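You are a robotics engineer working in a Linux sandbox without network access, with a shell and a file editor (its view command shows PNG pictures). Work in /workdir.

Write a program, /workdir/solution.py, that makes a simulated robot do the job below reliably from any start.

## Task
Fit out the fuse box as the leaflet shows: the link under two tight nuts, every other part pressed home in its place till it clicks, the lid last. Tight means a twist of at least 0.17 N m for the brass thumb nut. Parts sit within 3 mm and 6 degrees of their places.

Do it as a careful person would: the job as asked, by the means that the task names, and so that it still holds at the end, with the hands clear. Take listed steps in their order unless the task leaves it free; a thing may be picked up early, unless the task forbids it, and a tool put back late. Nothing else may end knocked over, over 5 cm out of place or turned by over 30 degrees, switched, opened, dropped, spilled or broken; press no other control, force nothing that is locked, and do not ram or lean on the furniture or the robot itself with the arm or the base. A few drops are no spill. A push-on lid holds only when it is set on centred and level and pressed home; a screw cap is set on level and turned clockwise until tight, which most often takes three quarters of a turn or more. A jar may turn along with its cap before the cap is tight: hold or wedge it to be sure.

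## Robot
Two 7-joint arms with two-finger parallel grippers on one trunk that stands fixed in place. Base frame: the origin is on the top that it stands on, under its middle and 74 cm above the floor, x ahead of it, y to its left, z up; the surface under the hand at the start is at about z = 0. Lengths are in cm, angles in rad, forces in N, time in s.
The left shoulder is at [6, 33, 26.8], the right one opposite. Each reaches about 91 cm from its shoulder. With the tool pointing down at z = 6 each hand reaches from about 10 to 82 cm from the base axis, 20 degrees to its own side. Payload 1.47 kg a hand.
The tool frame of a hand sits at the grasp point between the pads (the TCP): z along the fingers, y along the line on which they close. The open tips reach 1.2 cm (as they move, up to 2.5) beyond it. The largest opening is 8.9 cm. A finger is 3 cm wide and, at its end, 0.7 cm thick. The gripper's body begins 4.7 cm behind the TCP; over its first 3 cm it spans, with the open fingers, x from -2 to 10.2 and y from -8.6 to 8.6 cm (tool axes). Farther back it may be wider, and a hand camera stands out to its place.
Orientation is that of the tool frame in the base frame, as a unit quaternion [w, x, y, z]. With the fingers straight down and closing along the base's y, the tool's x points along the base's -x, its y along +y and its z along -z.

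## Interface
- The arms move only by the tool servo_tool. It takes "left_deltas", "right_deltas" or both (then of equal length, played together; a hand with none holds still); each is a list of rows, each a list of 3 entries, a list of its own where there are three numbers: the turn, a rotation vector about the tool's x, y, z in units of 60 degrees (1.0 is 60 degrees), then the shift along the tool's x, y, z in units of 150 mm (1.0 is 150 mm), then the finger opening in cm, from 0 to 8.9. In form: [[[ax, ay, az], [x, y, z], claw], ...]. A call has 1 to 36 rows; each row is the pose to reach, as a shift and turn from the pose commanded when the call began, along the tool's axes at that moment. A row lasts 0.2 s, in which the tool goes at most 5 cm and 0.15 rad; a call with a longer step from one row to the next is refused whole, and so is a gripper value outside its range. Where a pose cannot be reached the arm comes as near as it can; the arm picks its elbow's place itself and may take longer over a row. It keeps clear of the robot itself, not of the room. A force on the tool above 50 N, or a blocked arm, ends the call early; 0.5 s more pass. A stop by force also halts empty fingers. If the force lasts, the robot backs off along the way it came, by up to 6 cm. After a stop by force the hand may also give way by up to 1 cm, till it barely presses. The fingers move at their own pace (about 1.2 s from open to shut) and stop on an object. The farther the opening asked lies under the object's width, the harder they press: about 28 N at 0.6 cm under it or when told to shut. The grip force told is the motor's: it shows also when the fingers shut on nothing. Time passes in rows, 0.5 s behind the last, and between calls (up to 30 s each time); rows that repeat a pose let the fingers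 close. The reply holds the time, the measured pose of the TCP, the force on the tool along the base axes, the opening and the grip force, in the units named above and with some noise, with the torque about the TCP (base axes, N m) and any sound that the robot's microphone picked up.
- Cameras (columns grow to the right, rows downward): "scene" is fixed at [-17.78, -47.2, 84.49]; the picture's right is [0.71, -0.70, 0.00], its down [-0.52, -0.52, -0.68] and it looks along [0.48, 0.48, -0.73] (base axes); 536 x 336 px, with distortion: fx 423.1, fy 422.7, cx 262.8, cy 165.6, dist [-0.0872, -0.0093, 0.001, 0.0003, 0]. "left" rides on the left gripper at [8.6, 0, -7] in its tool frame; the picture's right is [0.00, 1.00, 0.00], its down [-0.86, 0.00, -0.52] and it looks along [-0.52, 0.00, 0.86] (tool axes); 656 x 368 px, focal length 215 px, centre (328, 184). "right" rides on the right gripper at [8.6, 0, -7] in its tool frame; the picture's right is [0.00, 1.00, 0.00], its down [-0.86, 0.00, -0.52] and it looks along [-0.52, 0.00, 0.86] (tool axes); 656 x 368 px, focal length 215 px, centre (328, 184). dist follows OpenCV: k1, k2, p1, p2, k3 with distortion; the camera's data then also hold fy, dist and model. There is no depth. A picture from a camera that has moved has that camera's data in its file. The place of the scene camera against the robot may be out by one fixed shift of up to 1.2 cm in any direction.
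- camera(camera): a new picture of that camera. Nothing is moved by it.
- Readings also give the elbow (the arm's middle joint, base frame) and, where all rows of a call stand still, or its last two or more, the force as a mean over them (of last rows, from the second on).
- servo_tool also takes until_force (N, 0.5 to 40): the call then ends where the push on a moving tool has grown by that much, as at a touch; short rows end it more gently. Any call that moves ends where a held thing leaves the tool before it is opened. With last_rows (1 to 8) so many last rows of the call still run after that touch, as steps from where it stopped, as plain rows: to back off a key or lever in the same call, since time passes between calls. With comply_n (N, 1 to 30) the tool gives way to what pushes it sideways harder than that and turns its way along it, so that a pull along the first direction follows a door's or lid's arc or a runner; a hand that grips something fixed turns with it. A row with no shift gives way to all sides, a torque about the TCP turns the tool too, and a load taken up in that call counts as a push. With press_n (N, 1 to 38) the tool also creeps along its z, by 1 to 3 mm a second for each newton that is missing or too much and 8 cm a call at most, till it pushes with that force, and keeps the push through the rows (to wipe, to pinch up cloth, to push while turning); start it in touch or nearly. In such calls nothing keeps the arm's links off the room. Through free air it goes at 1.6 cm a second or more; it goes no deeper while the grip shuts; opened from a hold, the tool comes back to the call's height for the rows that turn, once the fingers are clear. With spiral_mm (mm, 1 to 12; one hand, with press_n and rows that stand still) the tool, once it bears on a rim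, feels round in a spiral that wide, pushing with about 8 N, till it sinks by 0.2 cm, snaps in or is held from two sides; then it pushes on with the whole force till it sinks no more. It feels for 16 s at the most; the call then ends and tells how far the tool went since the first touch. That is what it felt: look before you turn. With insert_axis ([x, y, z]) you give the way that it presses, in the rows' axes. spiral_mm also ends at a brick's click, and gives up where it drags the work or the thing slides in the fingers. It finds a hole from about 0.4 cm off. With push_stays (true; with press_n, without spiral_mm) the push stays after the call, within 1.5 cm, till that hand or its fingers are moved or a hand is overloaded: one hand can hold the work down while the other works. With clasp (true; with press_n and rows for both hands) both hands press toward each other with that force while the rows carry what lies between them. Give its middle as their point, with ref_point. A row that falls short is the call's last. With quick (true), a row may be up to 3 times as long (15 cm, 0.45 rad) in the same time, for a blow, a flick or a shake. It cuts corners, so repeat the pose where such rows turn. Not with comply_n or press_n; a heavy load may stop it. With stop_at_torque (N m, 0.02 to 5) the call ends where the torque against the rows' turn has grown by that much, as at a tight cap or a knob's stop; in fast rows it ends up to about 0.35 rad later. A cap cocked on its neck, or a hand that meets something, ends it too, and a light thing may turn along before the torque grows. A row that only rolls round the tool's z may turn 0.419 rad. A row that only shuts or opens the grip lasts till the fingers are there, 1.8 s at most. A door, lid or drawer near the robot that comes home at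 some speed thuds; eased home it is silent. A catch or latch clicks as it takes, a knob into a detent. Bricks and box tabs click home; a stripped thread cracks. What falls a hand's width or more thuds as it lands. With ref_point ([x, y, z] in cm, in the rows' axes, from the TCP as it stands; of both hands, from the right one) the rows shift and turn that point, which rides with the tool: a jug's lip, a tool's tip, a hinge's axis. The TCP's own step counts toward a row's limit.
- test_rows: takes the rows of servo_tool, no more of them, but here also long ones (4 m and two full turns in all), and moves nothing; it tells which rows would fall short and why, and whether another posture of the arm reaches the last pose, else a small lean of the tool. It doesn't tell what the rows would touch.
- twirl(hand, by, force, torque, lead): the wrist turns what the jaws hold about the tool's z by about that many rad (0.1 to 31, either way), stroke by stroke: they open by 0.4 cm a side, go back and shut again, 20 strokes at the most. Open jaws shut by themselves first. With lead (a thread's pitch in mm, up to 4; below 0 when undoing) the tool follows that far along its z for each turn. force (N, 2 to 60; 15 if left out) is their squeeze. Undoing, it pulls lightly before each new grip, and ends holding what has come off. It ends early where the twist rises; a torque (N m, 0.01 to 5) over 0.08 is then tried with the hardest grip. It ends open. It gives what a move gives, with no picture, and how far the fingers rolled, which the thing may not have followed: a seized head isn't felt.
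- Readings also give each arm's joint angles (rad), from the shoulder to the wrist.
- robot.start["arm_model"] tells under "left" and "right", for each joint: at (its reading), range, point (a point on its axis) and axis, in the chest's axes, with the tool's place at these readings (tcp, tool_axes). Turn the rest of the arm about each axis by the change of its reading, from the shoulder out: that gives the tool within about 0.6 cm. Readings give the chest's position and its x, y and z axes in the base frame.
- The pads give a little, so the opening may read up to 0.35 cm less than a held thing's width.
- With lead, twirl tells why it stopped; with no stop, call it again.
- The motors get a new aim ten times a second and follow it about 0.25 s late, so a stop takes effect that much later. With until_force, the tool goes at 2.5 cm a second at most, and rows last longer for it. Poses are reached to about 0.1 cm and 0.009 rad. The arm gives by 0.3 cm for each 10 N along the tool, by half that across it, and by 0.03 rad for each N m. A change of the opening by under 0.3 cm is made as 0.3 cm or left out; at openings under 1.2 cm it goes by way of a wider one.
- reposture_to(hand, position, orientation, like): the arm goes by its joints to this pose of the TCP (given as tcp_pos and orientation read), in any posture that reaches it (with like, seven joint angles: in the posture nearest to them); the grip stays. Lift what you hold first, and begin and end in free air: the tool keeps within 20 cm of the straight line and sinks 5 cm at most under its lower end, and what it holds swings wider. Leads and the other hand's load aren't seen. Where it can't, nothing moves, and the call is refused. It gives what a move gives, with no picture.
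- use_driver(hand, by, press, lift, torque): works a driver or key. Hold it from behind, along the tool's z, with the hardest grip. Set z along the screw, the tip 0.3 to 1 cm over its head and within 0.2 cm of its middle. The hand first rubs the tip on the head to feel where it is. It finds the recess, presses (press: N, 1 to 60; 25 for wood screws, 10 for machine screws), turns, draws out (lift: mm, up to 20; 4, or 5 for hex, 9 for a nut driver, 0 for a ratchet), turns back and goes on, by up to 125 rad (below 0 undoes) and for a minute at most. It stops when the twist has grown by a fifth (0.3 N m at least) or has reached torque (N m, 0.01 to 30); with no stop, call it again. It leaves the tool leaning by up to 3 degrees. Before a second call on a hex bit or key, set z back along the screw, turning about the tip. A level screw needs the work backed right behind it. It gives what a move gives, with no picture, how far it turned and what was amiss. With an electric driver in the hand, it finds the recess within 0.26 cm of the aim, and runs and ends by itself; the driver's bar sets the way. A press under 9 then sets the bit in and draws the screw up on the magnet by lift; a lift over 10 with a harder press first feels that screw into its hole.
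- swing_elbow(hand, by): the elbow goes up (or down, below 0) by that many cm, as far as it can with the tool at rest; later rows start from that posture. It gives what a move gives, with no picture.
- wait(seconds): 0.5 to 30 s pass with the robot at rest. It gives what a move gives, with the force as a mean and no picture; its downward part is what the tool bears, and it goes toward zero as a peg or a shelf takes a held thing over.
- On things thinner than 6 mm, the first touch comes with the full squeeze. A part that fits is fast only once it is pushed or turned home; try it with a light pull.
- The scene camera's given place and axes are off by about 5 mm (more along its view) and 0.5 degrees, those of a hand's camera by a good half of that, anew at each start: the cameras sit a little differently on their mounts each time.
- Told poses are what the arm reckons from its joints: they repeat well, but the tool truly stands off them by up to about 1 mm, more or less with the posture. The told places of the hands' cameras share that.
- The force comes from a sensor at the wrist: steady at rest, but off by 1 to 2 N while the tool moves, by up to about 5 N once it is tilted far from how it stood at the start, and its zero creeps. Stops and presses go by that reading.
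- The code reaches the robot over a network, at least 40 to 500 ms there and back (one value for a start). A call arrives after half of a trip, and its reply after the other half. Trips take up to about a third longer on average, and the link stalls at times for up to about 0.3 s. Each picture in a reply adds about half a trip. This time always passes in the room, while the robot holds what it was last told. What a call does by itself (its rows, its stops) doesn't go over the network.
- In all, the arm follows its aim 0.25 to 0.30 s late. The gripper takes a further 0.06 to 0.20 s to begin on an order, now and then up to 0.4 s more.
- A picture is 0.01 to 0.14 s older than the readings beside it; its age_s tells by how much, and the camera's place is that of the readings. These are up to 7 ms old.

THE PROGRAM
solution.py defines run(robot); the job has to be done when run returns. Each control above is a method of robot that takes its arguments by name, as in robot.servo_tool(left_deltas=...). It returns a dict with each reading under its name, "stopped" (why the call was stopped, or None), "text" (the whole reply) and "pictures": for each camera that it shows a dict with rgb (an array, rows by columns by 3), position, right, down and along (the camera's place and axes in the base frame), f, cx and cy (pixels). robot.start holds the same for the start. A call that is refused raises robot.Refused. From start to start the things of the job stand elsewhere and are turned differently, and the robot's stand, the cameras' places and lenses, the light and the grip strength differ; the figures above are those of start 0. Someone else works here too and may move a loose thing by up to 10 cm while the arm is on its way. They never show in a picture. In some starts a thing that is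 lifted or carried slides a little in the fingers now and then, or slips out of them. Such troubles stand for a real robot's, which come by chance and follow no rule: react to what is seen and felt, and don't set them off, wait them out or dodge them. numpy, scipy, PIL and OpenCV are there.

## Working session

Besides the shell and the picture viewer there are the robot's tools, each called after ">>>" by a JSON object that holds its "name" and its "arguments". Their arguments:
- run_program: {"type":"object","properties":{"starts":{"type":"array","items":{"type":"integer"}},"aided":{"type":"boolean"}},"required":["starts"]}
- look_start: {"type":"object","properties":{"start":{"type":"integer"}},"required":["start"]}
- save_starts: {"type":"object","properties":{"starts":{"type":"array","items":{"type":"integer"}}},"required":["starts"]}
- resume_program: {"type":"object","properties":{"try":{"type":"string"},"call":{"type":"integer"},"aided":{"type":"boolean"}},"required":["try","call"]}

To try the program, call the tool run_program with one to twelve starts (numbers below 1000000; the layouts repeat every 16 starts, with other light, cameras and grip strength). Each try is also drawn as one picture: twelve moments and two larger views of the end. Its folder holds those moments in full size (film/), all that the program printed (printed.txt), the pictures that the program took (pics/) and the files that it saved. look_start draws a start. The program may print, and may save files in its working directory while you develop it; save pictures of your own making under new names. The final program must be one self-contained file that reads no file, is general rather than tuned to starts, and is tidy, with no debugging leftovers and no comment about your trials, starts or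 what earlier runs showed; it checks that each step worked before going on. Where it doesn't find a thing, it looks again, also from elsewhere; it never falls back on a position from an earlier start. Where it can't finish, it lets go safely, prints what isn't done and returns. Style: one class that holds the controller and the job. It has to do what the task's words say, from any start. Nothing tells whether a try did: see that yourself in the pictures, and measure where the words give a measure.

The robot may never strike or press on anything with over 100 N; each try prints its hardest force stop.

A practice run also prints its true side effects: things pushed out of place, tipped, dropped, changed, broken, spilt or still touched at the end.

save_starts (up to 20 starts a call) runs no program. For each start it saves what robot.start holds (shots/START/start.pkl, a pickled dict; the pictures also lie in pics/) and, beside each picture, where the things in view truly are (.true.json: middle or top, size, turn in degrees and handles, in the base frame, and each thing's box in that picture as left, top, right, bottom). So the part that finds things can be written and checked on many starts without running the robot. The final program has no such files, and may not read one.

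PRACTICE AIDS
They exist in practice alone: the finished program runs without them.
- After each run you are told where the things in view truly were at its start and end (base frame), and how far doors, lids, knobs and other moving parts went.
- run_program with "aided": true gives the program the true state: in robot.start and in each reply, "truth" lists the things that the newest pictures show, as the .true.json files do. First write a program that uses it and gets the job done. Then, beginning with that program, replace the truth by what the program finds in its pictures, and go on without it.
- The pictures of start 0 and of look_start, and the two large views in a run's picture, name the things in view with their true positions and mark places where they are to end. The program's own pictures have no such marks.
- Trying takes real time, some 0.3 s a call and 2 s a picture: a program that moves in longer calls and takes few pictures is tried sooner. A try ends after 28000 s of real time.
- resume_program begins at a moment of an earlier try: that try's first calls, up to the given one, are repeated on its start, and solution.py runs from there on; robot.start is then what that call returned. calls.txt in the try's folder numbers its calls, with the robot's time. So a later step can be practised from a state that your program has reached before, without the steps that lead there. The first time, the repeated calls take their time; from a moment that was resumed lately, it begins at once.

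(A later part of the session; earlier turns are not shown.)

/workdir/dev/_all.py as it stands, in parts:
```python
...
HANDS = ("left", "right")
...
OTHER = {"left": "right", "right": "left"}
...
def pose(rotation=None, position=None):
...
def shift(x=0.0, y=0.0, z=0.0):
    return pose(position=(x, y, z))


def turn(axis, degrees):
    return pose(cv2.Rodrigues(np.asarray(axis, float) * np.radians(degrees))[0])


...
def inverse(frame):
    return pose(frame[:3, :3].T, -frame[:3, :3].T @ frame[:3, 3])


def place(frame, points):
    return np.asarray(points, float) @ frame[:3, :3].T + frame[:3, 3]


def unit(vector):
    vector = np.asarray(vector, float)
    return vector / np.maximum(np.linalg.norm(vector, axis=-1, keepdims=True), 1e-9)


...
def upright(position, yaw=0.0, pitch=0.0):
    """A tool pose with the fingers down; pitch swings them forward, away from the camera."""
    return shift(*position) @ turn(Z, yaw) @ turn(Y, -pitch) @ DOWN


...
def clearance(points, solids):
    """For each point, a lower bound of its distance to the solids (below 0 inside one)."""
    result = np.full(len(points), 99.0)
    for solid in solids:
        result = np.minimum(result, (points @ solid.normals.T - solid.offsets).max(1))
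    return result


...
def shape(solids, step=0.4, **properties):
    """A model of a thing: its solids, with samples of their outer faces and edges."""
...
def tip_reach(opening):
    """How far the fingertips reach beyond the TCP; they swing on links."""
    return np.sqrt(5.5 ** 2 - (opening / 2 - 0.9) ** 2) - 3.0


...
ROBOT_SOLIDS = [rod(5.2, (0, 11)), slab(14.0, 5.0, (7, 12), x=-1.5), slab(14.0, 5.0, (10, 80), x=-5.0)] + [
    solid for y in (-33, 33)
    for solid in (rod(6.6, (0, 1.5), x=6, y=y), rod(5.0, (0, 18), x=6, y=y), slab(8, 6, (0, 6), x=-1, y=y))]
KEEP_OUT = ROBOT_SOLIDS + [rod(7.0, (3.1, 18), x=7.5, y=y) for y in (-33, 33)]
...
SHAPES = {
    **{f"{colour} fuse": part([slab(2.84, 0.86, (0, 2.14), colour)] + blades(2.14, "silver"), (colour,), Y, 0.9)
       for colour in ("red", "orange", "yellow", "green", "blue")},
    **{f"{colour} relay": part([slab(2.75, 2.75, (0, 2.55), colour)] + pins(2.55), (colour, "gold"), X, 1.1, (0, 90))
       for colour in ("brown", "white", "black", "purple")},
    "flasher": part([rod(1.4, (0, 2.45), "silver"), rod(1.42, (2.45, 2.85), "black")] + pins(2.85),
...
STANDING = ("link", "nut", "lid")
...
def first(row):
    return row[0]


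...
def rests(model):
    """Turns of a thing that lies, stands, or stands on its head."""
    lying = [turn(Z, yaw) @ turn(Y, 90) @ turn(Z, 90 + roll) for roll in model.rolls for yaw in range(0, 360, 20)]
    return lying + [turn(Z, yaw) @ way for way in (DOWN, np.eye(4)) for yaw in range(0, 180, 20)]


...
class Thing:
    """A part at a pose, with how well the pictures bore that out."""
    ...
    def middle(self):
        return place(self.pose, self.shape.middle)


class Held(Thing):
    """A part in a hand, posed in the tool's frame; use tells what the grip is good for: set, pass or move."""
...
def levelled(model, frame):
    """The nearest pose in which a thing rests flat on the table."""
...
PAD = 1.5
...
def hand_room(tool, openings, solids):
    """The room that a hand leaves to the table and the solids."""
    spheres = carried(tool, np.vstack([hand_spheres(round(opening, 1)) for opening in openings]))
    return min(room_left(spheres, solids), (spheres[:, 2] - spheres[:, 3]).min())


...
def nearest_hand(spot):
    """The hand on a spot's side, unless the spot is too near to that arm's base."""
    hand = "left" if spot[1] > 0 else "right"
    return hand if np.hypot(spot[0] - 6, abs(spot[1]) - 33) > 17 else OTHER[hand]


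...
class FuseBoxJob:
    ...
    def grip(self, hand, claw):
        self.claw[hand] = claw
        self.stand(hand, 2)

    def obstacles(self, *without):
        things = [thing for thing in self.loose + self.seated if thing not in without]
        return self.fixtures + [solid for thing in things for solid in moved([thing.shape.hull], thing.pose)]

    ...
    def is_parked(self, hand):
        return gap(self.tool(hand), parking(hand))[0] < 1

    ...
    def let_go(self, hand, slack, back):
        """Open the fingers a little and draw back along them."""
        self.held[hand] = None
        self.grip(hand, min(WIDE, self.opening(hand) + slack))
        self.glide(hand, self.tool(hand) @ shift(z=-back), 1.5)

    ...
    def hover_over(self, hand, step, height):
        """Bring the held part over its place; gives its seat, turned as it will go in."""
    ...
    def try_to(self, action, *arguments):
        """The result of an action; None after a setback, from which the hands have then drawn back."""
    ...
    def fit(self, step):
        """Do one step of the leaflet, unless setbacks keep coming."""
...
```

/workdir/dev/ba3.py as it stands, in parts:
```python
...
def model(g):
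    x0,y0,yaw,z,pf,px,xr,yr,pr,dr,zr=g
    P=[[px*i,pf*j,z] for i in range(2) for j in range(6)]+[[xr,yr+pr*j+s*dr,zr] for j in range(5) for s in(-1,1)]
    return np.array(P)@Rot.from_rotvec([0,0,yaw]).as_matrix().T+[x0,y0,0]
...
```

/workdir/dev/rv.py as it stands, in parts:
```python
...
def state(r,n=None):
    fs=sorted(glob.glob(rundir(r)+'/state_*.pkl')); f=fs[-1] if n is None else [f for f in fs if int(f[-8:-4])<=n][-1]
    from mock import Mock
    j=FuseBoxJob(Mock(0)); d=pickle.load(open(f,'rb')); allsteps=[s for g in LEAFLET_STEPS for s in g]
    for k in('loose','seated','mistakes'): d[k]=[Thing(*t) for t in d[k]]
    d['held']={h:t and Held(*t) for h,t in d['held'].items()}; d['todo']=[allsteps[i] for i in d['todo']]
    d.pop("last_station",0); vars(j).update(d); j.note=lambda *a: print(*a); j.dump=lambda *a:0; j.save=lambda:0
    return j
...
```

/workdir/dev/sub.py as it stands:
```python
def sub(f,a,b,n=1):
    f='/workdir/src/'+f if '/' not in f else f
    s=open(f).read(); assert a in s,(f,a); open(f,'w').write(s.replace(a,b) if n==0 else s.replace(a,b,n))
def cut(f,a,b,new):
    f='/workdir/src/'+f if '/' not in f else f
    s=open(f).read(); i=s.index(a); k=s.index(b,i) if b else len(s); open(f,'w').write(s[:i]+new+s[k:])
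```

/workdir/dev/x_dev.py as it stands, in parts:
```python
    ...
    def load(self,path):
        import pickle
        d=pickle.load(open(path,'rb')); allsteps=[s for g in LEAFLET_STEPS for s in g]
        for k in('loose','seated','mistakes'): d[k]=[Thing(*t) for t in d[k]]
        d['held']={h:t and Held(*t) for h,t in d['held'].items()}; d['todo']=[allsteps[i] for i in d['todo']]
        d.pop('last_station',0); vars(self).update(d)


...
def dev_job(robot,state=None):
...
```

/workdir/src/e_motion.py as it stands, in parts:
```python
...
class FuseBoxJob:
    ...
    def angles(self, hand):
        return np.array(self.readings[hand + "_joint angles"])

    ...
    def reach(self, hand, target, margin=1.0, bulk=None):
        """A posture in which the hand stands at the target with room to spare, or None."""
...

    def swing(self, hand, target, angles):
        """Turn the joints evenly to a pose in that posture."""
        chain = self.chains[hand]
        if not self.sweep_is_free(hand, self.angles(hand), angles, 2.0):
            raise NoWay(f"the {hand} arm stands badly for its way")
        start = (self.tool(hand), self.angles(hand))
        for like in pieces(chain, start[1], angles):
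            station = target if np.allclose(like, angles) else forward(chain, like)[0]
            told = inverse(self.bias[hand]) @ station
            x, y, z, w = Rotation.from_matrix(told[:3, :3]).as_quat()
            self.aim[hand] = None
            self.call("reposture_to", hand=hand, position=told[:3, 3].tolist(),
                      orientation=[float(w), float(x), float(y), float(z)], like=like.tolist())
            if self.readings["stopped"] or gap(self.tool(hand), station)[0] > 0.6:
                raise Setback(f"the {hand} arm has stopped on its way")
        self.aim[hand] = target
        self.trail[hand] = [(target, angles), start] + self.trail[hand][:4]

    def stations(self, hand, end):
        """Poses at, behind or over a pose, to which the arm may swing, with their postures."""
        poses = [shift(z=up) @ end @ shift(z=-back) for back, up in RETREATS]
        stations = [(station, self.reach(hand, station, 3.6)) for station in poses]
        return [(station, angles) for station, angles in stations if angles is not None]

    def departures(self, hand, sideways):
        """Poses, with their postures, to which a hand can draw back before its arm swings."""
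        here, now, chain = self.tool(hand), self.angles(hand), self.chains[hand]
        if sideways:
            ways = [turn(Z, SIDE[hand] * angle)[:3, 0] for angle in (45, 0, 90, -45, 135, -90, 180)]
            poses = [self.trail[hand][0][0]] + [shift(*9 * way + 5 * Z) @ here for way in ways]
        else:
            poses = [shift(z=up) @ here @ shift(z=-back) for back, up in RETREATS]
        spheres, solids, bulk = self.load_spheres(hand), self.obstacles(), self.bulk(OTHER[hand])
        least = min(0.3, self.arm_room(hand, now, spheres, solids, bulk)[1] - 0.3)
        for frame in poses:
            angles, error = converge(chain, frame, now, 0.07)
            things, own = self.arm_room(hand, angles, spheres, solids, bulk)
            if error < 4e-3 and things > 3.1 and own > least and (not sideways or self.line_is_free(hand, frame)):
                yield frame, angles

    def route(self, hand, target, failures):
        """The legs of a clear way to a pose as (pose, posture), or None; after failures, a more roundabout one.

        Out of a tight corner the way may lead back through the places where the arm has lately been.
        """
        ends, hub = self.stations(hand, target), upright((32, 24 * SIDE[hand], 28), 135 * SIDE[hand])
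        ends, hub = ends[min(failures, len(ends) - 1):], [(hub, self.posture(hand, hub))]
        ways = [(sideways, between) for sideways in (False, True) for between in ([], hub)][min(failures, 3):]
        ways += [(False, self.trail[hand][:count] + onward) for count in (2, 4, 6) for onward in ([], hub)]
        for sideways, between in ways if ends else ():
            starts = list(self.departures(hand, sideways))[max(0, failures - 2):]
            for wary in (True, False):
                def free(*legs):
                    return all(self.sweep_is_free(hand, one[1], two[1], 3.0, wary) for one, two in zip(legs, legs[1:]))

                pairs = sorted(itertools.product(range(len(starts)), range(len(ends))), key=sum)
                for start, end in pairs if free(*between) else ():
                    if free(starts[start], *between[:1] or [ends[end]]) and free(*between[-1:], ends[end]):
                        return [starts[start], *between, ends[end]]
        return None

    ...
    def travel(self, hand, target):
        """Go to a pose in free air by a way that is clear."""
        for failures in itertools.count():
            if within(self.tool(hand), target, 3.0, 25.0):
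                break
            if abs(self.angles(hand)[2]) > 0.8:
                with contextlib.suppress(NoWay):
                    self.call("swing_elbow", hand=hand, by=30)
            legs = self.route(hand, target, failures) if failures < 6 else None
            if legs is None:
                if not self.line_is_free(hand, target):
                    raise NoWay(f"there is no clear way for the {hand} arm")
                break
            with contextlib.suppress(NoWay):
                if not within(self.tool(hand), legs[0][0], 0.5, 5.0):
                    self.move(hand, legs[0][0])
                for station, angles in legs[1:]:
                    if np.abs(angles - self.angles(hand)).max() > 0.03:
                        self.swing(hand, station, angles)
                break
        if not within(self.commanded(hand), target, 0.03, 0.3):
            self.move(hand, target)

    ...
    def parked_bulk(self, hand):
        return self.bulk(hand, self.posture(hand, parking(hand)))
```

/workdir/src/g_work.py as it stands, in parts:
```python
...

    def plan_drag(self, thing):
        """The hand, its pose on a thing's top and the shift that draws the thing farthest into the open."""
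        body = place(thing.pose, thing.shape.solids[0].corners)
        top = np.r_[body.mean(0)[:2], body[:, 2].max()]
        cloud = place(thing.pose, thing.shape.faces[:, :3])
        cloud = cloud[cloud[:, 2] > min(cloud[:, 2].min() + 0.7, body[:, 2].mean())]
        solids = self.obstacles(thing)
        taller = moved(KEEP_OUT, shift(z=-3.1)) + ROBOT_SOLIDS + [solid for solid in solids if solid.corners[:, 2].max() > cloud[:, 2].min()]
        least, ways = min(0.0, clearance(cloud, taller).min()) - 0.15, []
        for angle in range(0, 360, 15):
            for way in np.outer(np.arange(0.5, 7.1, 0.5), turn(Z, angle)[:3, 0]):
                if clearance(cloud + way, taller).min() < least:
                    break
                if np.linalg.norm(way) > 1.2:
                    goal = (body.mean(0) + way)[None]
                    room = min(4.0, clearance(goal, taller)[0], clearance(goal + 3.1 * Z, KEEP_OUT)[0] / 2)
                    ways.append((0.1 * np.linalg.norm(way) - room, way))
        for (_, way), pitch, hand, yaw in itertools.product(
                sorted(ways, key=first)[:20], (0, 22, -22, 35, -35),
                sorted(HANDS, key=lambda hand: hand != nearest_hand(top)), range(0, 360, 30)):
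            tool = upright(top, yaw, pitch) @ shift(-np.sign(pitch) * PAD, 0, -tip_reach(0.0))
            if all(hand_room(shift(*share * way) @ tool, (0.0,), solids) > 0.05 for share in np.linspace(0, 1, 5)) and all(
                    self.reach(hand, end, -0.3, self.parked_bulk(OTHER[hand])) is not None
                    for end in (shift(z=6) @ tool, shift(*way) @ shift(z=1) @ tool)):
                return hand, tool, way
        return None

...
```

```bash
cd /workdir && cat dev/mock.py; ls dev; ls runs/038_start89/state* runs/038_start84/state* runs/038_start82/state* | xargs -n1 basename | tr '\n' ' '
```

```text
from lib import *
class Mock:
    """kinematics only"""
    class Refused(Exception): pass
    def __init__(s,n):
        s.start=pickle.load(open(f'/workdir/shots/{n}/start.pkl','rb')); s.r=dict(s.start); s.r['stopped']=None
        s.ch={h:arm_chain(s.start['arm_model'][h],np.array(s.start['chest position'])) for h in HANDS}; s.log=[]
    def T(s,h):
        w,x,y,z=s.r[h+'_orientation']; return pose(Rotation.from_quat([x,y,z,w]).as_matrix(),s.r[h+'_tcp_pos'])
    def set(s,h,T,q):
        x,y,z,w=Rotation.from_matrix(T[:3,:3]).as_quat(); s.r=dict(s.r); s.r.update({h+'_orientation':[w,x,y,z],h+'_tcp_pos':T[:3,3].tolist(),h+'_joint angles':list(q)})
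    def reposture_to(s,hand,position,orientation,like):
        w,x,y,z=orientation; s.set(hand,pose(Rotation.from_quat([x,y,z,w]).as_matrix(),position),like); s.log.append('swing'); return s.r
    def servo_tool(s,**k):
        for h in HANDS:
            if h+'_deltas' in k:
                T0=s.T(h); q=np.array(s.r[h+'_joint angles']); c=s.ch[h]
                for a,b,cl in k[h+'_deltas']:
                    T=T0@nudge([*np.array(b)*15,*np.array(a)*np.radians(60)]); q,e=converge(c,T,q,0.08)
                if e>5e-3: print('MOCK short',h,e)
                s.set(h,T,q); s.r[h+'_gripper_width']=cl
        s.log.append('glide'); return s.r
def truth(n):
    T={}
    for f in glob.glob(f'/workdir/shots/{n}/pics/*.true.json'):
        d=json.load(open(f)); d=d if isinstance(d,list) else d.get('things',d)
        for t in d: T[(t['name'],tuple(t['centre']))]=t
    return list(T.values())
Mock.swing_elbow=lambda s,hand,by: s.r
_all.py
ba.py
ba2.py
ba3.py
base0.py
cal0.npy
cal1.npy
cal2.npy
cl.py
cv0.py
dimfit.py
dims.py
ds.py
fitall.py
fits.pkl
found10.pkl
found3.pkl
found6.pkl
found7.pkl
gather1.py
kin.py
learn.py
lib.py
mock.py
mont.py
p4.py
p5.py
reviews.py
rv.py
show.py
sub.py
survey_test.py
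tomo.py
x_dev.py
x_exp.py
x_reach.py
x_run.py
x_run_steps.py
state_0061.pkl state_0086.pkl state_0174.pkl state_0268.pkl state_0334.pkl state_0403.pkl state_0448.pkl state_0494.pkl state_0055.pkl state_0086.pkl state_0172.pkl state_0258.pkl state_0304.pkl state_0349.pkl state_0394.pkl state_0436.pkl state_0480.pkl state_0522.pkl state_0565.pkl state_0630.pkl state_0674.pkl state_0741.pkl state_0770.pkl state_0836.pkl state_1191.pkl state_1255.pkl state_1367.pkl state_0055.pkl state_0082.pkl state_0187.pkl state_0293.pkl state_0335.pkl state_0379.pkl state_0424.pkl state_0468.pkl state_0513.pkl state_0577.pkl state_0620.pkl state_0692.pkl state_0734.pkl state_0796.pkl state_0826.pkl state_0870.pkl state_0930.pkl state_0993.pkl state_1456.pkl state_1497.pkl state_1525.pkl 
```

```bash
cd /workdir && cat > dev/stress.py <<'EOF'
# ./py dev/stress.py FIRST COUNT [v] : random drop spots, kinematics only
from rv import *
from mock import Mock
np.set_printoptions(precision=1,suppress=True,linewidth=200)
RUNS=['038_start80','038_start81','038_start82','038_start84','038_start89','038_start91','032_start65','032_start74','032_start75']
V=len(sys.argv)>3
def trial(seed):
    rng=np.random.default_rng(seed)
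    r=RUNS[seed%len(RUNS)]; j=state(r,int(rng.choice([100,350,600,900]))); j.mistakes=[]; j.failed_grasps=[]; j.last_seen=None; j.held=dict.fromkeys(HANDS); j.aim=dict.fromkeys(HANDS); j.bias={h:np.eye(4) for h in HANDS}
    M=j.robot; log=[]; j.note=lambda *a: (log.append(a), V and print('   ',*a))
    j.claw={h:8.9 for h in HANDS}
    steps=[s for s in j.todo if s.kind!='lid']; step=steps[0] if rng.random()<0.5 else steps[rng.integers(len(steps))]
    j.loose=[t for t in j.loose if t.kind!=step.kind]; model=SHAPES[step.kind]
    while True:
        p=np.array([rng.uniform(-2,66),rng.uniform(-55,55)+j.box[1,3]*0.5,0])
        R=rests(model); F=levelled(model,shift(*p)@turn(Z,rng.uniform(0,360))@R[rng.integers(len(R)-(0 if step.kind in STANDING else 9))]@shift(*-model.middle))
        if step.kind not in STANDING and F[2,2]<-0.7: continue
        if clearance(place(F,model.faces[:,:3]),j.obstacles()+ROBOT_SOLIDS).min()>0.02: break
    T=Thing(step.kind,F); j.loose.append(T); gone=[]
    j.picture=lambda h: SimpleNamespace()
    def review(t,views): t.reviewed=True; return t
    j.review=review; j.measure_held=lambda *a:0
    def search(kind,n):
        j.last_seen=None
        if not any(t.kind==kind for t in j.loose): T.reviewed=False; j.loose.append(T)
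    j.search=search
    plain=j.drag
    def drag(t,hand,tool,way): plain(t,hand,tool,way); t.pose=shift(*way)@t.pose; t.reviewed=False; j.loose.append(t)
    j.drag=drag
    take=j.take
    def take2(hand,thing,grip,width,use): j.grip(hand,width); j.held[hand]=Held(thing.kind,inverse(grip),width,use)
    j.take=take2
    def done(hand,step): j.hover_over(hand,step,3.0); j.let_go(hand,0.7,4)
    j.plug_in=j.lay_link=done
    def screw(hand,step): done(hand,step); j.threaded[step]=hand
    j.screw_on=screw; j.tighten=lambda *a:0
    for h in HANDS: j.try_to(j.park,h)
    t0=time.time(); j.setbacks=0; ok=False; p0=T.middle
    for _ in range(16):
        if j.try_to(j.advance,step): ok=True; break
        if j.setbacks>3: break
    n=j.setbacks
    for h in HANDS: j.try_to(j.park,h)
    acts=[a[0]+(':'+a[3] if a[0]=='grasp' else '') for a in log if a[0] in('grasp','drag')]; sb=sorted({str(a[1])[-70:] for a in log if a[0]=='SETBACK'})
    print(seed,'ok  ' if ok and all(j.is_parked(h) for h in HANDS) else 'FAIL',step.kind,p0,'box',j.box[:2,3],'up',T.pose[2,:3],' '.join(acts),j.setbacks,sb,round(time.time()-t0),flush=True)
for seed in range(int(sys.argv[1]),int(sys.argv[1])+int(sys.argv[2])): trial(seed)
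EOF
(timeout 560 ./py dev/stress.py 0 150 > /tmp/s0.txt 2>&1 &) ; timeout 560 ./py dev/stress.py 1000 150 > /tmp/s1.txt 2>&1; cat /tmp/s0.txt /tmp/s1.txt | grep -c " ok "; cat /tmp/s0.txt /tmp/s1.txt | grep -v " ok .* 0 \[\]" | sed 's/  */ /g' | cut -c1-230
```

```text
136
MOCK short left 0.00554875320424222
15 FAIL red fuse [ 62. -49. 0.4] box [25. 8.] up [-0. 1. 0.] 4 ["the red fuse lies where it can't be got at"] 9
28 ok red fuse [57.6 53.6 0.4] box [25. 8.] up [ 0. 1. -0.] grasp:move grasp:pass 1 ['there is no clear way for the left arm'] 4
33 FAIL yellow fuse [ 59.8 -23. 0.4] box [25. 8.] up [ 0. 1. -0.] drag drag drag drag drag drag drag drag 0 [] 7
51 FAIL white relay [12.7 37.6 1.4] box [25. 8.] up [-0. 1. 0.] 4 ["the white relay lies where it can't be got at"] 122
57 FAIL nut [ 8.6 -16.3 0.8] box [ 35. -17.] up [0. 0. 1.] drag drag drag drag drag drag drag drag 0 [] 23
78 FAIL puller [ 61. -38.5 0.5] box [25. 8.] up [-0. 1. 0.] drag drag drag drag drag drag drag drag 0 [] 20
1007 FAIL nut [36.1 51. 0.8] box [35. -2.] up [0. 0. 1.] drag drag drag drag drag drag drag drag 0 [] 15
1018 FAIL puller [57.3 38.6 0.5] box [25. 8.] up [-0. 1. 0.] drag 4 ['there is no clear way for the left arm'] 6
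1023 FAIL yellow fuse [59.9 31.2 0.4] box [25. 8.] up [ 0. 1. -0.] 4 ["the yellow fuse lies where it can't be got at"] 10
1042 ok red fuse [ -1. -23. 0.4] box [34.9 13. ] up [-0. 1. 0.] drag grasp:move grasp:pass 2 ['there is no clear way for the right arm'] 86
1050 FAIL white relay [ 12.7 -27.2 1.4] box [25. 8.] up [ 0. 1. -0.] 4 ["the white relay lies where it can't be got at"] 106
1051 FAIL nut [ 4.9 13.9 0.8] box [34.9 13. ] up [0. 0. 1.] drag drag grasp:move drag drag drag drag drag 0 [] 22
```

```bash
cd /workdir && cat > /tmp/e1.py <<'EOF'
from sub import *
cut('g_work.py','    def plan_drag','    def drag(','''    def drag_ways(self, thing, solids):
        """The shifts that would bring a thing more into the open, the best first."""
        cloud = place(thing.pose, thing.shape.faces[:, :3])
        cloud = cloud[cloud[:, 2] > min(cloud[:, 2].min() + 0.7, thing.middle[2])]
        bars = [solid for solid in solids + ROBOT_SOLIDS if solid.corners[:, 2].max() > cloud[:, 2].min()]
        towers = [solid for solid in solids + KEEP_OUT if solid.corners[:, 2].max() > 12]

        def room(way):
            goal = (thing.middle + way)[None]
            return min(4.0, clearance(goal, bars)[0], clearance(goal + 3.1 * Z, towers)[0] / 3)

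        least, ways = min(0.0, clearance(cloud, bars).min()) - 0.15, []
        for angle in range(0, 360, 15):
            for way in np.outer(np.arange(0.5, 7.1, 0.5), turn(Z, angle)[:3, 0]):
                if clearance(cloud + way, bars).min() < least:
                    break
                if np.linalg.norm(way) > 1.2 and room(way) > room(0 * way) + 0.3:
                    ways.append(way)
        return sorted(ways, key=lambda way: 0.1 * np.linalg.norm(way) - room(way))

    def plan_drag(self, thing):
        """A hand, its pose on a thing's top and the shift that draws the thing into the open; or None."""
        body = place(thing.pose, thing.shape.solids[0].corners)
        top, solids = np.r_[body.mean(0)[:2], body[:, 2].max()], self.obstacles(thing)
        ways = self.drag_ways(thing, solids)[:40:2]
        hands = sorted(HANDS, key=lambda hand: hand != nearest_hand(top))
        for pitch, hand, yaw in itertools.product((0, 22, -22, 35, -35, 50), hands, range(0, 360, 30)) if ways else ():
            tool = upright(top, yaw, pitch) @ shift(-np.sign(pitch) * PAD, 0, -tip_reach(0.0))
            bulk = self.parked_bulk(OTHER[hand])
            if all(self.reach(hand, shift(z=up) @ tool, least, bulk) is not None for up, least in ((1, 0.0), (6, 1.5))):
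                for way in ways:
                    if (all(hand_room(shift(*share * way) @ tool, (0.0,), solids) > 0.05 for share in np.linspace(0, 1, 5))
                            and self.reach(hand, shift(*way + Z) @ tool, 0.0, bulk) is not None):
                        return hand, tool, way
        return None

''')
sub('e_motion.py','def swing(self, hand, target, angles):','def swing(self, hand, target, angles, margin):')
sub('e_motion.py','self.angles(hand), angles, 2.0):','self.angles(hand), angles, margin):')
sub('e_motion.py','def stations(self, hand, end):','def stations(self, hand, end, margin):')
sub('e_motion.py','self.reach(hand, station, 3.6))','self.reach(hand, station, 1.2 * margin))')
sub('e_motion.py','def departures(self, hand, sideways):','def departures(self, hand, sideways, margin):')
sub('e_motion.py','things > 3.1 and','things > margin + 0.1 and')
sub('e_motion.py','def route(self, hand, target, failures):','def route(self, hand, target, failures, margin):')
sub('e_motion.py','self.stations(hand, target), upright','self.stations(hand, target, margin), upright')
sub('e_motion.py','self.departures(hand, sideways))','self.departures(hand, sideways, margin))')
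sub('e_motion.py','two[1], 3.0, wary)','two[1], margin, wary)')
sub('e_motion.py','''            legs = self.route(hand, target, failures) if failures < 6 else None
''','''            routes = ((self.route(hand, target, failures, margin), margin) for margin in (3.0, 1.2) if failures < 6)
            legs, margin = next(filter(first, routes), (None, None))
''')
sub('e_motion.py','self.swing(hand, station, angles)','self.swing(hand, station, angles, margin * 2 / 3)')
EOF
./py /tmp/e1.py; ./mk; (for s in 15 28 33 51 57 78; do ./py dev/stress.py $s 1; done > /tmp/s0.txt 2>&1 &) ; for s in 1007 1018 1023 1042 1050 1051; do ./py dev/stress.py $s 1; done > /tmp/s1.txt 2>&1; sleep 20; cat /tmp/s0.txt /tmp/s1.txt | sed 's/  */ /g' | cut -c1-230
```

```text
2252 solution.py
15 FAIL red fuse [ 62. -49. 0.4] box [25. 8.] up [-0. 1. 0.] 4 ["the red fuse lies where it can't be got at"] 16
28 ok red fuse [57.6 53.6 0.4] box [25. 8.] up [ 0. 1. -0.] grasp:move grasp:pass 1 ['there is no clear way for the left arm'] 4
33 FAIL yellow fuse [ 59.8 -23. 0.4] box [25. 8.] up [ 0. 1. -0.] 4 ["the yellow fuse lies where it can't be got at"] 8
51 FAIL white relay [12.7 37.6 1.4] box [25. 8.] up [-0. 1. 0.] 4 ["the white relay lies where it can't be got at"] 10
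57 ok nut [ 8.6 -16.3 0.8] box [ 35. -17.] up [0. 0. 1.] drag grasp:move grasp:move grasp:set 0 [] 12
78 ok puller [ 61. -38.5 0.5] box [25. 8.] up [-0. 1. 0.] drag grasp:pass 1 ['there is no clear way for the right arm'] 6
1007 ok nut [36.1 51. 0.8] box [35. -2.] up [0. 0. 1.] grasp:move grasp:move grasp:set 0 [] 7
1018 ok puller [57.3 38.6 0.5] box [25. 8.] up [-0. 1. 0.] drag grasp:pass 3 ['there is no clear way for the left arm'] 14
1023 FAIL yellow fuse [59.9 31.2 0.4] box [25. 8.] up [ 0. 1. -0.] 4 ["the yellow fuse lies where it can't be got at"] 8
1042 ok red fuse [ -1. -23. 0.4] box [34.9 13. ] up [-0. 1. 0.] grasp:move grasp:pass 0 [] 35
1050 FAIL white relay [ 12.7 -27.2 1.4] box [25. 8.] up [ 0. 1. -0.] 4 ["the white relay lies where it can't be got at"] 11
1051 ok nut [ 4.9 13.9 0.8] box [34.9 13. ] up [0. 0. 1.] grasp:move grasp:move grasp:set 0 [] 11
```

```bash
cd /workdir && cat > dev/x_exp.py <<'EOF'
def run(robot):
    import glob,pickle
    for f,n in eval(open('/workdir/dev/resume.txt').read()).items():
        d,c=f.split(':'); calls=[]
        with open(f'/workdir/runs/{d}/calls.pkl','rb') as fh:
            while not calls or calls[-1][0]<int(c): calls.append(pickle.load(fh))
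        if np.linalg.norm(np.array(calls[-1][3]['left_joint angles']+calls[-1][3]['right_joint angles'])-np.r_[robot.start['left_joint angles'],robot.start['right_joint angles']])<0.2: break
    j=dev_job(robot,f'/workdir/runs/{d}/state_{int(c):04d}.pkl')
    import shutil; shutil.copy(f'/workdir/runs/{d}/state_{int(c):04d}.pkl','.')
    for step in j.todo[:n]: j.fit(step)
    print([s.kind for s in j.todo])
EOF
echo "{'038_start89:993':1,'038_start84:836':1}" > dev/resume.txt; ./mk dev/x_dev.py dev/x_exp.py
```

```text
2327 solution.py
```

>>> {"name": "resume_program", "arguments": {"try": "038_start89", "call": 993, "aided": true}}

```text
start 89: the program ran to its end; ended at 2407 s after 120 calls; force stops 0; side effects: none; picture: runs/039_start89/film.png
truly, at the start (base frame, cm): copper link middle [27.4, 53.5, 0.8], turned 110.0 degrees; brass thumb nut middle [18.6, 29.7, 0.8], turned 28.0 degrees; brass thumb nut middle [16.7, 19.8, 0.8], turned 75.0 degrees; brown relay middle [39.2, -20.6, 1.4], turned 93.0 degrees; white relay middle [53.9, -19.3, 1.4], turned -65.0 degrees; round flasher middle [46.7, 2.5, 1.4], turned 52.0 degrees; black relay middle [48.1, 17.2, 1.4], turned 81.0 degrees; purple relay middle [42.4, -5.8, 1.8], turned -90.0 degrees; red fuse middle [35.4, -4.1, 1.3], turned -100.0 degrees; yellow fuse middle [36.9, -9.5, 0.5], turned 136.0 degrees; green fuse middle [31.4, -8.2, 0.5], turned 95.0 degrees; blue fuse middle [56.7, -27.0, 0.5], turned 50.0 degrees; orange fuse middle [8.2, -12.0, 0.5], turned 96.0 degrees; green fuse middle [17.9, 0.6, 0.5], turned 70.0 degrees; orange fuse middle [24.9, -33.6, 0.5], turned 118.0 degrees; yellow fuse middle [40.2, -36.4, 0.5], turned 84.0 degrees
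truly, at the end (base frame, cm): copper link middle [33.0, 0.7, 5.4], turned -90.0 degrees; brass thumb nut middle [30.4, 0.6, 5.6], turned 23.0 degrees; brass thumb nut middle [35.4, 0.6, 5.6], turned -103.0 degrees; brown relay middle [39.7, 16.0, 4.4], turned 90.0 degrees; white relay middle [39.8, 12.0, 4.4], turned 90.0 degrees; round flasher middle [39.7, 8.0, 4.5], turned -90.0 degrees; black relay middle [39.7, 4.0, 4.4], turned -90.0 degrees; purple relay middle [39.8, 0.0, 4.4], turned 90.0 degrees; red fuse middle [30.5, 7.2, 4.1], turned 90.0 degrees; yellow fuse middle [30.5, 9.6, 4.1], turned 90.0 degrees; green fuse middle [30.5, 16.8, 4.1], turned -90.0 degrees; blue fuse middle [35.3, 9.6, 4.1], turned -90.0 degrees; orange fuse middle [30.5, 14.4, 4.1], turned -90.0 degrees; green fuse middle [35.3, 12.0, 4.1], turned -90.0 degrees; orange fuse middle [35.3, 7.2, 4.1], turned 90.0 degrees; yellow fuse middle [35.3, 14.4, 4.1], turned -90.0 degrees
['blue fuse', 'lid']
```

>>> {"name": "resume_program", "arguments": {"try": "038_start84", "call": 836, "aided": true}}

```text
start 84: the program ran to its end; ended at 1853 s after 80 calls; force stops 0; side effects: none; picture: runs/040_start84/film.png
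truly, at the start (base frame, cm): copper link middle [14.1, -0.7, 0.8], turned -172.0 degrees; brass thumb nut middle [45.7, -1.8, 0.8], turned -125.0 degrees; brass thumb nut middle [17.8, -17.7, 0.8], turned 28.0 degrees; brown relay middle [7.2, -47.8, 1.4], turned -2.0 degrees; white relay middle [39.0, -61.1, 1.4], turned 53.0 degrees; round flasher middle [58.8, -59.2, 1.4], turned -64.0 degrees; black relay middle [39.1, -41.4, 1.4], turned 167.0 degrees; purple relay middle [48.4, -13.7, 1.4], turned 21.0 degrees; red fuse middle [20.4, -58.2, 0.5], turned -171.0 degrees; yellow fuse middle [33.0, -64.8, 0.5], turned 122.0 degrees; green fuse middle [31.4, -54.0, 0.5], turned -35.0 degrees; blue fuse middle [35.6, -29.0, 1.3], turned -174.0 degrees; orange fuse middle [26.9, -31.2, 0.5], turned 177.0 degrees; green fuse middle [47.2, -24.7, 0.5], turned 114.0 degrees; orange fuse middle [16.1, -37.5, 0.5], turned -142.0 degrees; yellow fuse middle [51.8, -41.7, 0.5], turned -95.0 degrees
truly, at the end (base frame, cm): copper link middle [32.9, -24.4, 5.4], turned -90.0 degrees; brass thumb nut middle [35.4, -24.4, 5.6], turned -139.0 degrees; brass thumb nut middle [30.4, -24.4, 5.6], turned -79.0 degrees; brown relay middle [39.8, -9.0, 4.4], turned 90.0 degrees; white relay middle [39.8, -13.0, 4.4], turned 90.0 degrees; round flasher middle [39.7, -17.0, 4.5], turned 90.0 degrees; black relay middle [39.8, -21.0, 4.4], turned 90.0 degrees; purple relay middle [39.8, -25.0, 4.4], turned 90.0 degrees; red fuse middle [35.3, -8.2, 4.1], turned -90.0 degrees; yellow fuse middle [33.0, -64.8, 0.5], turned 122.0 degrees; green fuse middle [30.5, -8.2, 4.1], turned 90.0 degrees; blue fuse middle [35.6, -29.0, 1.3], turned -174.0 degrees; orange fuse middle [35.3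, -17.8, 4.1], turned 90.0 degrees; green fuse middle [35.3, -13.0, 4.1], turned 90.0 degrees; orange fuse middle [30.5, -10.6, 4.1], turned 90.0 degrees; yellow fuse middle [35.3, -10.6, 4.1], turned -90.0 degrees
['yellow fuse', 'red fuse', 'blue fuse', 'lid']
```

```bash
cd /workdir && ./lg 039 89; ./lg 040 84
```

```text
[1003 t2183] review red fuse red fuse 0.40 0.38 [35.39 -4.05 1.22] [0.01 1. 0.01]
[1003 t2183] drag red fuse [35.39 -4.05 1.22] right [-0. -2.5 0. ] [-0. 0. -1.]
[1011 t2205] dragged [ 0.01 -2.54 -0.37] [-0.6 0.7 4.1] None
[1021 t2221] spotted [('red fuse', [35.6, -5.4, 0.8], np.float64(0.31))] missing 0
[1032 t2242] review red fuse red fuse 0.28 0.27 [35.63 -5.43 0.81] [-0.37 0.93 0.02]
[1032 t2242] SETBACK the right hand can't grip the red fuse
[1034 t2246] drag red fuse [35.63 -5.43 0.81] right [-0. -2. 0.] [ 0. 0. -1.]
[1041 t2266] dragged [ 0.06 -1.9 -0.81] [-0.9 -0.1 6.2] None
[1048 t2274] spotted [('red fuse', [35.7, -5.6, 0.8], np.float64(0.32))] missing 0
[1056 t2296] review red fuse red fuse 0.36 0.34 [35.7 -5.63 0.82] [-0.32 0.95 0.05]
[1058 t2302] review red fuse red fuse 0.34 0.30 [35.68 -5.63 0.84] [-0.32 0.95 0.02]
[1058 t2302] grasp red fuse right move 9.71 4.04 [35.75 -6.48 3.34] [ 0.02 0.32 -0.95]
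[1068 t2322] aside red fuse [16.34 4.11 0.42] [ 0. 0. -1.] [0.01 0.86]
[1080 t2344] review red fuse red fuse 0.28 0.31 [18. 4.06 0.43] [-0. 1. 0.]
[1080 t2344] grasp red fuse left pass 1.71 4.04 [18.88 4.06 2.6 ] [ 0. -0. -1.]
[1093 t2366] held red fuse 65.49 55.35 [0.3 0.92] [ 0.09 0.06 -0.13] [0. 1.95 0. ] ('err', [0.19, 0.08, -0.04], 52)
[1106 t2394] held red fuse 31.00 27.44 [0.25 0.82] [-0.03 0.03 -0.07] [-0. -0.24 -0. ] ('err', [0.07, -0.07, 0.05], 1)
[1109 t2400] gate 0.43
[1111 t2404] pressed -0.05 True
[839 t1718] drag orange fuse [ 16.02 -37.44 0.43] right [ 6.06 -3.5 0. ] [-0.5 0.29 -0.82]
[848 t1744] dragged [ 6.05 -3.5 0.01] [-0.3 2.5 2.8] None
[855 t1756] spotted [('orange fuse', [22.1, -40.9, 0.4], np.float64(0.26))] missing 0
[860 t1764] review orange fuse orange fuse 0.27 0.21 [ 22.11 -40.91 0.43] [ 0. 1. -0.]
[860 t1764] grasp orange fuse right move 9.80 4.04 [ 22.84 -40.33 2.99] [-0.32 -0.25 -0.91]
[870 t1781] aside orange fuse [22.36 9.02 0.42] [ 0.41 0. -0.91] [0.01 0.14]
[883 t1801] review orange fuse orange fuse 0.25 0.31 [24.04 9.05 0.43] [ 0. 1. -0.]
[883 t1801] grasp orange fuse left pass 1.60 4.04 [24.92 9.05 2.6 ] [-0. 0. -1.]
[894 t1818] held orange fuse 60.83 50.64 [0.28 0.92] [ 0.19 -0.06 -0.1 ] [-0. 3.18 -0. ] ('err', [0.18, -0.05, -0.02], 52)
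[909 t1841] held orange fuse 37.52 33.41 [0.26 0.89] [-0.02 0.02 -0.06] [-0. -0.88 0. ] ('err', [-0.07, 0.02, 0.05], 2)
[912 t1847] gate 0.31
[914 t1851] pressed -0.14 True
```

```bash
cd /workdir && cat > /tmp/e1.py <<'EOF'
from sub import *
sub('g_work.py','''        top, solids = np.r_[body.mean(0)[:2], body[:, 2].max()], self.obstacles(thing)
''','''        top, solids = body[body[:, 2] > body[:, 2].max() - 0.3].mean(0), self.obstacles(thing)
        top[2] = body[:, 2].max()
''')
EOF
./py /tmp/e1.py; ./mk dev/x_dev.py dev/x_exp.py
```

```text
2328 solution.py
```

>>> {"name": "resume_program", "arguments": {"try": "038_start89", "call": 993, "aided": true}}

```text
start 89: the program ran to its end; ended at 2347 s after 94 calls; force stops 0; side effects: none; picture: runs/041_start89/film.png
truly, at the start (base frame, cm): copper link middle [27.4, 53.5, 0.8], turned 110.0 degrees; brass thumb nut middle [18.6, 29.7, 0.8], turned 28.0 degrees; brass thumb nut middle [16.7, 19.8, 0.8], turned 75.0 degrees; brown relay middle [39.2, -20.6, 1.4], turned 93.0 degrees; white relay middle [53.9, -19.3, 1.4], turned -65.0 degrees; round flasher middle [46.7, 2.5, 1.4], turned 52.0 degrees; black relay middle [48.1, 17.2, 1.4], turned 81.0 degrees; purple relay middle [42.4, -5.8, 1.8], turned -90.0 degrees; red fuse middle [35.4, -4.1, 1.3], turned -100.0 degrees; yellow fuse middle [36.9, -9.5, 0.5], turned 136.0 degrees; green fuse middle [31.4, -8.2, 0.5], turned 95.0 degrees; blue fuse middle [56.7, -27.0, 0.5], turned 50.0 degrees; orange fuse middle [8.2, -12.0, 0.5], turned 96.0 degrees; green fuse middle [17.9, 0.6, 0.5], turned 70.0 degrees; orange fuse middle [24.9, -33.6, 0.5], turned 118.0 degrees; yellow fuse middle [40.2, -36.4, 0.5], turned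 84.0 degrees
truly, at the end (base frame, cm): copper link middle [33.0, 0.7, 5.4], turned -90.0 degrees; brass thumb nut middle [30.4, 0.6, 5.6], turned 23.0 degrees; brass thumb nut middle [35.4, 0.6, 5.6], turned -103.0 degrees; brown relay middle [39.7, 16.0, 4.4], turned 90.0 degrees; white relay middle [39.8, 12.0, 4.4], turned 90.0 degrees; round flasher middle [39.7, 8.0, 4.5], turned -90.0 degrees; black relay middle [39.7, 4.0, 4.4], turned -90.0 degrees; purple relay middle [39.8, 0.0, 4.4], turned 90.0 degrees; red fuse middle [30.5, 7.2, 4.1], turned 90.0 degrees; yellow fuse middle [30.5, 9.6, 4.1], turned 90.0 degrees; green fuse middle [30.5, 16.8, 4.1], turned -90.0 degrees; blue fuse middle [35.3, 9.6, 4.1], turned -90.0 degrees; orange fuse middle [30.5, 14.4, 4.1], turned -90.0 degrees; green fuse middle [35.3, 12.0, 4.1], turned -90.0 degrees; orange fuse middle [35.3, 7.2, 4.1], turned 90.0 degrees; yellow fuse middle [35.3, 14.4, 4.1], turned -90.0 degrees
['blue fuse', 'lid']
```

```bash
cd /workdir && ./lg 041 89; ./lg 038 91 750 765; ./cl 038 91 755 763;  ./lg 038 89 625 640; ./lg 038 94 1020 1050
```

```text
[1003 t2182] review red fuse red fuse 0.41 0.39 [35.41 -4.06 1.13] [-0. 1. 0.04]
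[1003 t2182] drag red fuse [35.41 -4.06 1.13] right [-0. -2.5 0. ] [-0. 0. -1.]
[1011 t2204] dragged [-0.01 -2.47 -0.28] [-0.8 0.8 4.4] None
[1021 t2223] spotted [('red fuse', [35.7, -5.4, 0.8], np.float64(0.29))] missing 0
[1033 t2244] review red fuse red fuse 0.30 0.28 [35.69 -5.45 0.82] [-0.32 0.95 0.07]
[1033 t2244] grasp red fuse right move 10.04 4.04 [35.75 -6.29 3.33] [ 0.02 0.32 -0.95]
[1043 t2264] aside red fuse [16.32 4.01 0.43] [-0.1 0. -0.99] [0. 1.84]
[1055 t2286] review red fuse red fuse 0.29 0.30 [18.07 3.99 0.43] [ 0. 1. -0.]
[1055 t2286] grasp red fuse left pass 1.71 4.04 [18.95 3.98 2.6 ] [-0. 0. -1.]
[1067 t2307] held red fuse 67.00 56.09 [0.31 0.87] [ 0.11 0.05 -0.13] [-0. 2.31 0. ] ('err', [0.22, 0.04, -0.04], 52)
[1080 t2333] held red fuse 34.72 25.67 [0.27 0.87] [-0.02 0.02 -0.14] [-0. -0.04 0. ] ('err', [0.05, -0.03, 0.06], 1)
[1083 t2340] gate 0.42
[1085 t2344] pressed -0.05 True
[757 t1576] review orange fuse orange fuse 0.26 0.24 [ 38.55 -18.52 0.43] [0. 1. 0.]
[757 t1576] grasp orange fuse right move 8.65 4.04 [ 38.74 -18.85 2.6 ] [ 0. 0. -1.]
[760 t1582] SETBACK the right hand has met something
755 servo r 1 [ 37.36 -19.05   9.97] [ 0.1   0.05 -0.99] q  op 4.09 F [-0.3  0.5  0. ]   
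756 repos r 0 [ 38.83 -18.84   9.54] [ 0.  0. -1.] q  op 4.09 F [-0.2  0.6  0.2]   
758 servo r 1 [ 38.82 -18.83   9.53] [ 0.  0. -1.] q  op 4.09 F [-0.1  0.4  0.4]   
759 servo r 2 until_force=12 [ 38.79 -18.84   5.75] [ 0.  0. -1.] q  op 4.09 F [0.  0.6 0.2]   
760 servo r 7 until_force=7 [ 38.79 -18.82   3.4 ] [ 0.  0. -1.] q  op 4.09 F [0.1 0.7 0.3]  stopped in row 7 (right hand): 
761 servo r 2 [ 38.79 -18.83   3.43] [ 0.  0. -1.] q  op 4.09 F [-0.1  0.6  0.4]   
762 servo r 4 [ 38.79 -18.81   9.44] [ 0.  0. -1.] q  op 4.09 F [0.  0.5 0.2]   
763 servo r 2 [ 38.79 -18.81   9.4 ] [ 0.  0. -1.] q  op 4.09 F [-0.1  0.5  0.2]   
[630 t1481] review green fuse green fuse 0.29 0.30 [17.93 0.69 0.43] [-0. 1. 0.]
[630 t1481] grasp green fuse right pass 1.75 4.04 [18.22 1.52 2.6 ] [ 0. -0. -1.]
[634 t1490] SETBACK the green fuse isn't between the pads of the right hand
[1026 t2327] spotted [('blue fuse', [25.2, 9.5, 0.9], np.float64(0.31))] missing 0
[1034 t2343] review blue fuse blue fuse 0.31 0.27 [25.17 9.52 1.03] [ 0.4 0.92 -0.04]
[1034 t2343] grasp blue fuse left move 10.64 3.44 [24.11 9.65 3.48] [ 0.4 -0. -0.92]
[1037 t2349] SETBACK the left hand falls short of its place
[1046 t2362] review blue fuse blue fuse 0.36 0.38 [25.21 9.5 0.99] [0.41 0.91 0.03]
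[1046 t2362] SETBACK the left hand can't grip the blue fuse
[1046 t2362] drag blue fuse [25.21 9.5 0.99] left [-3.38 0.91 0. ] [ 0. 0. -1.]
```

```bash
cd /workdir && cat > /tmp/e1.py <<'EOF'
from sub import *
cut('g_work.py','    def plan_drag','    def drag(','''    def plan_drag(self, thing):
        """A hand, its pose on a thing's top and the shift that draws the thing into the open; or None.

        The fingers go toward the highest and hindmost edge, where they stay in touch if the thing tips off a ledge.
        """
        solids = self.obstacles(thing)
        ways = self.drag_ways(thing, solids)[:40:2]
        if not ways:
            return None
        body = place(thing.pose, thing.shape.solids[0].corners)
        edge = np.average(body, axis=0, weights=np.exp(body @ (8 * Z - 2 * unit(ways[0]))))
        hands = sorted(HANDS, key=lambda hand: hand != nearest_hand(thing.middle))
        for pitch, share, hand, yaw in itertools.product((0, 22, -22, 35, -35, 50), (0.6, 0), hands, range(0, 360, 30)):
            top = np.r_[(share * edge + (1 - share) * body.mean(0))[:2], body[:, 2].max()]
            tool = upright(top, yaw, pitch) @ shift(-np.sign(pitch) * PAD, 0, -tip_reach(0.0))
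            bulk = self.parked_bulk(OTHER[hand])
            if all(self.reach(hand, shift(z=up) @ tool, least, bulk) is not None for up, least in ((1, 0.0), (6, 1.5))):
                for way in ways:
                    if (all(hand_room(shift(*part) @ tool, (0.0,), solids) > 0.05 for part in np.linspace(0 * way, way, 5))
                            and self.reach(hand, shift(*way + Z) @ tool, 0.0, bulk) is not None):
                        return hand, tool, way
        return None

''')
EOF
./py /tmp/e1.py; ./mk dev/x_dev.py dev/x_exp.py
```

```text
2334 solution.py
```

>>> {"name": "resume_program", "arguments": {"try": "038_start89", "call": 993, "aided": true}}

```text
start 89: the program ran to its end; ended at 2418 s after 125 calls; force stops 0; side effects: none; picture: runs/042_start89/film.png
truly, at the start (base frame, cm): copper link middle [27.4, 53.5, 0.8], turned 110.0 degrees; brass thumb nut middle [18.6, 29.7, 0.8], turned 28.0 degrees; brass thumb nut middle [16.7, 19.8, 0.8], turned 75.0 degrees; brown relay middle [39.2, -20.6, 1.4], turned 93.0 degrees; white relay middle [53.9, -19.3, 1.4], turned -65.0 degrees; round flasher middle [46.7, 2.5, 1.4], turned 52.0 degrees; black relay middle [48.1, 17.2, 1.4], turned 81.0 degrees; purple relay middle [42.4, -5.8, 1.8], turned -90.0 degrees; red fuse middle [35.4, -4.1, 1.3], turned -100.0 degrees; yellow fuse middle [36.9, -9.5, 0.5], turned 136.0 degrees; green fuse middle [31.4, -8.2, 0.5], turned 95.0 degrees; blue fuse middle [56.7, -27.0, 0.5], turned 50.0 degrees; orange fuse middle [8.2, -12.0, 0.5], turned 96.0 degrees; green fuse middle [17.9, 0.6, 0.5], turned 70.0 degrees; orange fuse middle [24.9, -33.6, 0.5], turned 118.0 degrees; yellow fuse middle [40.2, -36.4, 0.5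], turned 84.0 degrees
truly, at the end (base frame, cm): copper link middle [33.0, 0.7, 5.4], turned -90.0 degrees; brass thumb nut middle [30.4, 0.6, 5.6], turned 23.0 degrees; brass thumb nut middle [35.4, 0.6, 5.6], turned -103.0 degrees; brown relay middle [39.7, 16.0, 4.4], turned 90.0 degrees; white relay middle [39.8, 12.0, 4.4], turned 90.0 degrees; round flasher middle [39.7, 8.0, 4.5], turned -90.0 degrees; black relay middle [39.7, 4.0, 4.4], turned -90.0 degrees; purple relay middle [39.8, 0.0, 4.4], turned 90.0 degrees; red fuse middle [30.5, 7.2, 4.1], turned 90.0 degrees; yellow fuse middle [30.5, 9.6, 4.1], turned 90.0 degrees; green fuse middle [30.5, 16.8, 4.1], turned -90.0 degrees; blue fuse middle [35.3, 9.6, 4.1], turned -90.0 degrees; orange fuse middle [30.5, 14.4, 4.1], turned -90.0 degrees; green fuse middle [35.3, 12.0, 4.1], turned -90.0 degrees; orange fuse middle [35.3, 7.2, 4.1], turned 90.0 degrees; yellow fuse middle [35.3, 14.4, 4.1], turned -90.0 degrees
['blue fuse', 'lid']
```

```bash
cd /workdir && ./lg 042 89 | head -8; ./cl 038 94 1033 1040 q
```

```text
[1003 t2182] review red fuse red fuse 0.41 0.39 [35.39 -4.05 1.18] [-0.02 1. 0.03]
[1003 t2182] drag red fuse [35.39 -4.05 1.18] right [-0. -2.5 0. ] [-0. 0. -1.]
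[1011 t2205] dragged [ 0.03 -2.51 -0.44] [-0.3 0.2 2. ] None
[1021 t2218] spotted [('red fuse', [35.9, -5.2, 0.9], np.float64(0.27))] missing 0
[1031 t2238] review red fuse red fuse 0.34 0.30 [35.86 -5.2 0.88] [-0.41 0.91 0.01]
[1031 t2238] drag red fuse [35.86 -5.2 0.88] right [ 0.65 -2.41 0. ] [ 0. 0. -1.]
[1039 t2258] dragged [ 0.66 -2.42 -0.72] [-0.8 0.7 4.6] None
[1048 t2272] spotted [('red fuse', [36.0, -5.9, 0.7], np.float64(0.3))] missing 0
1033 servo l 1 [21.92  9.64  9.91] [ 0.34  0.01 -0.94] q [ 0.77 -0.57  0.45  3.   -0.17  0.54  2.9 ] op 3.4 F [-0.1 -0.8 -0.2]   
1035 servo l 1 [21.31  9.62  9.89] [ 0.4  -0.   -0.92] q [ 0.75 -0.62  0.55  3.03 -0.16  0.52  2.94] op 3.4 F [-0.1 -1.   0.1]   
1036 servo l 2 until_force=12 [22.84  9.57  6.39] [ 0.4  -0.   -0.92] q [ 0.46 -0.46  0.78  3.04 -0.21  0.3   2.97] op 3.4 F [-0.4 -1.  -0.2]   
1037 servo l 7 until_force=7 [23.17  9.63  5.49] [ 0.4  -0.   -0.92] q [ 0.38 -0.41  0.81  3.03 -0.34  0.25  3.05] op 3.4 F [-0.3 -0.5  0.2]   (row 3: the arm would meet the robot's body; short by 0.5 cm and 0.0 rad)
1038 servo l 2 [23.17  9.63  5.5 ] [ 0.4  -0.   -0.92] q [ 0.38 -0.41  0.81  3.03 -0.34  0.25  3.05] op 3.4 F [-0.3 -0.6  0. ]   
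1039 servo l 4 [20.71  9.59 11.09] [ 0.4  -0.01 -0.92] q [ 0.73 -0.71  0.64  3.02  0.01  0.58  2.83] op 3.4 F [-0.4 -0.9 -0.2]   
1040 servo l 2 [20.73  9.61 11.05] [ 0.4  -0.   -0.92] q [ 0.73 -0.7   0.64  3.02  0.01  0.59  2.83] op 3.4 F [-0.2 -0.7 -0.3]   
```

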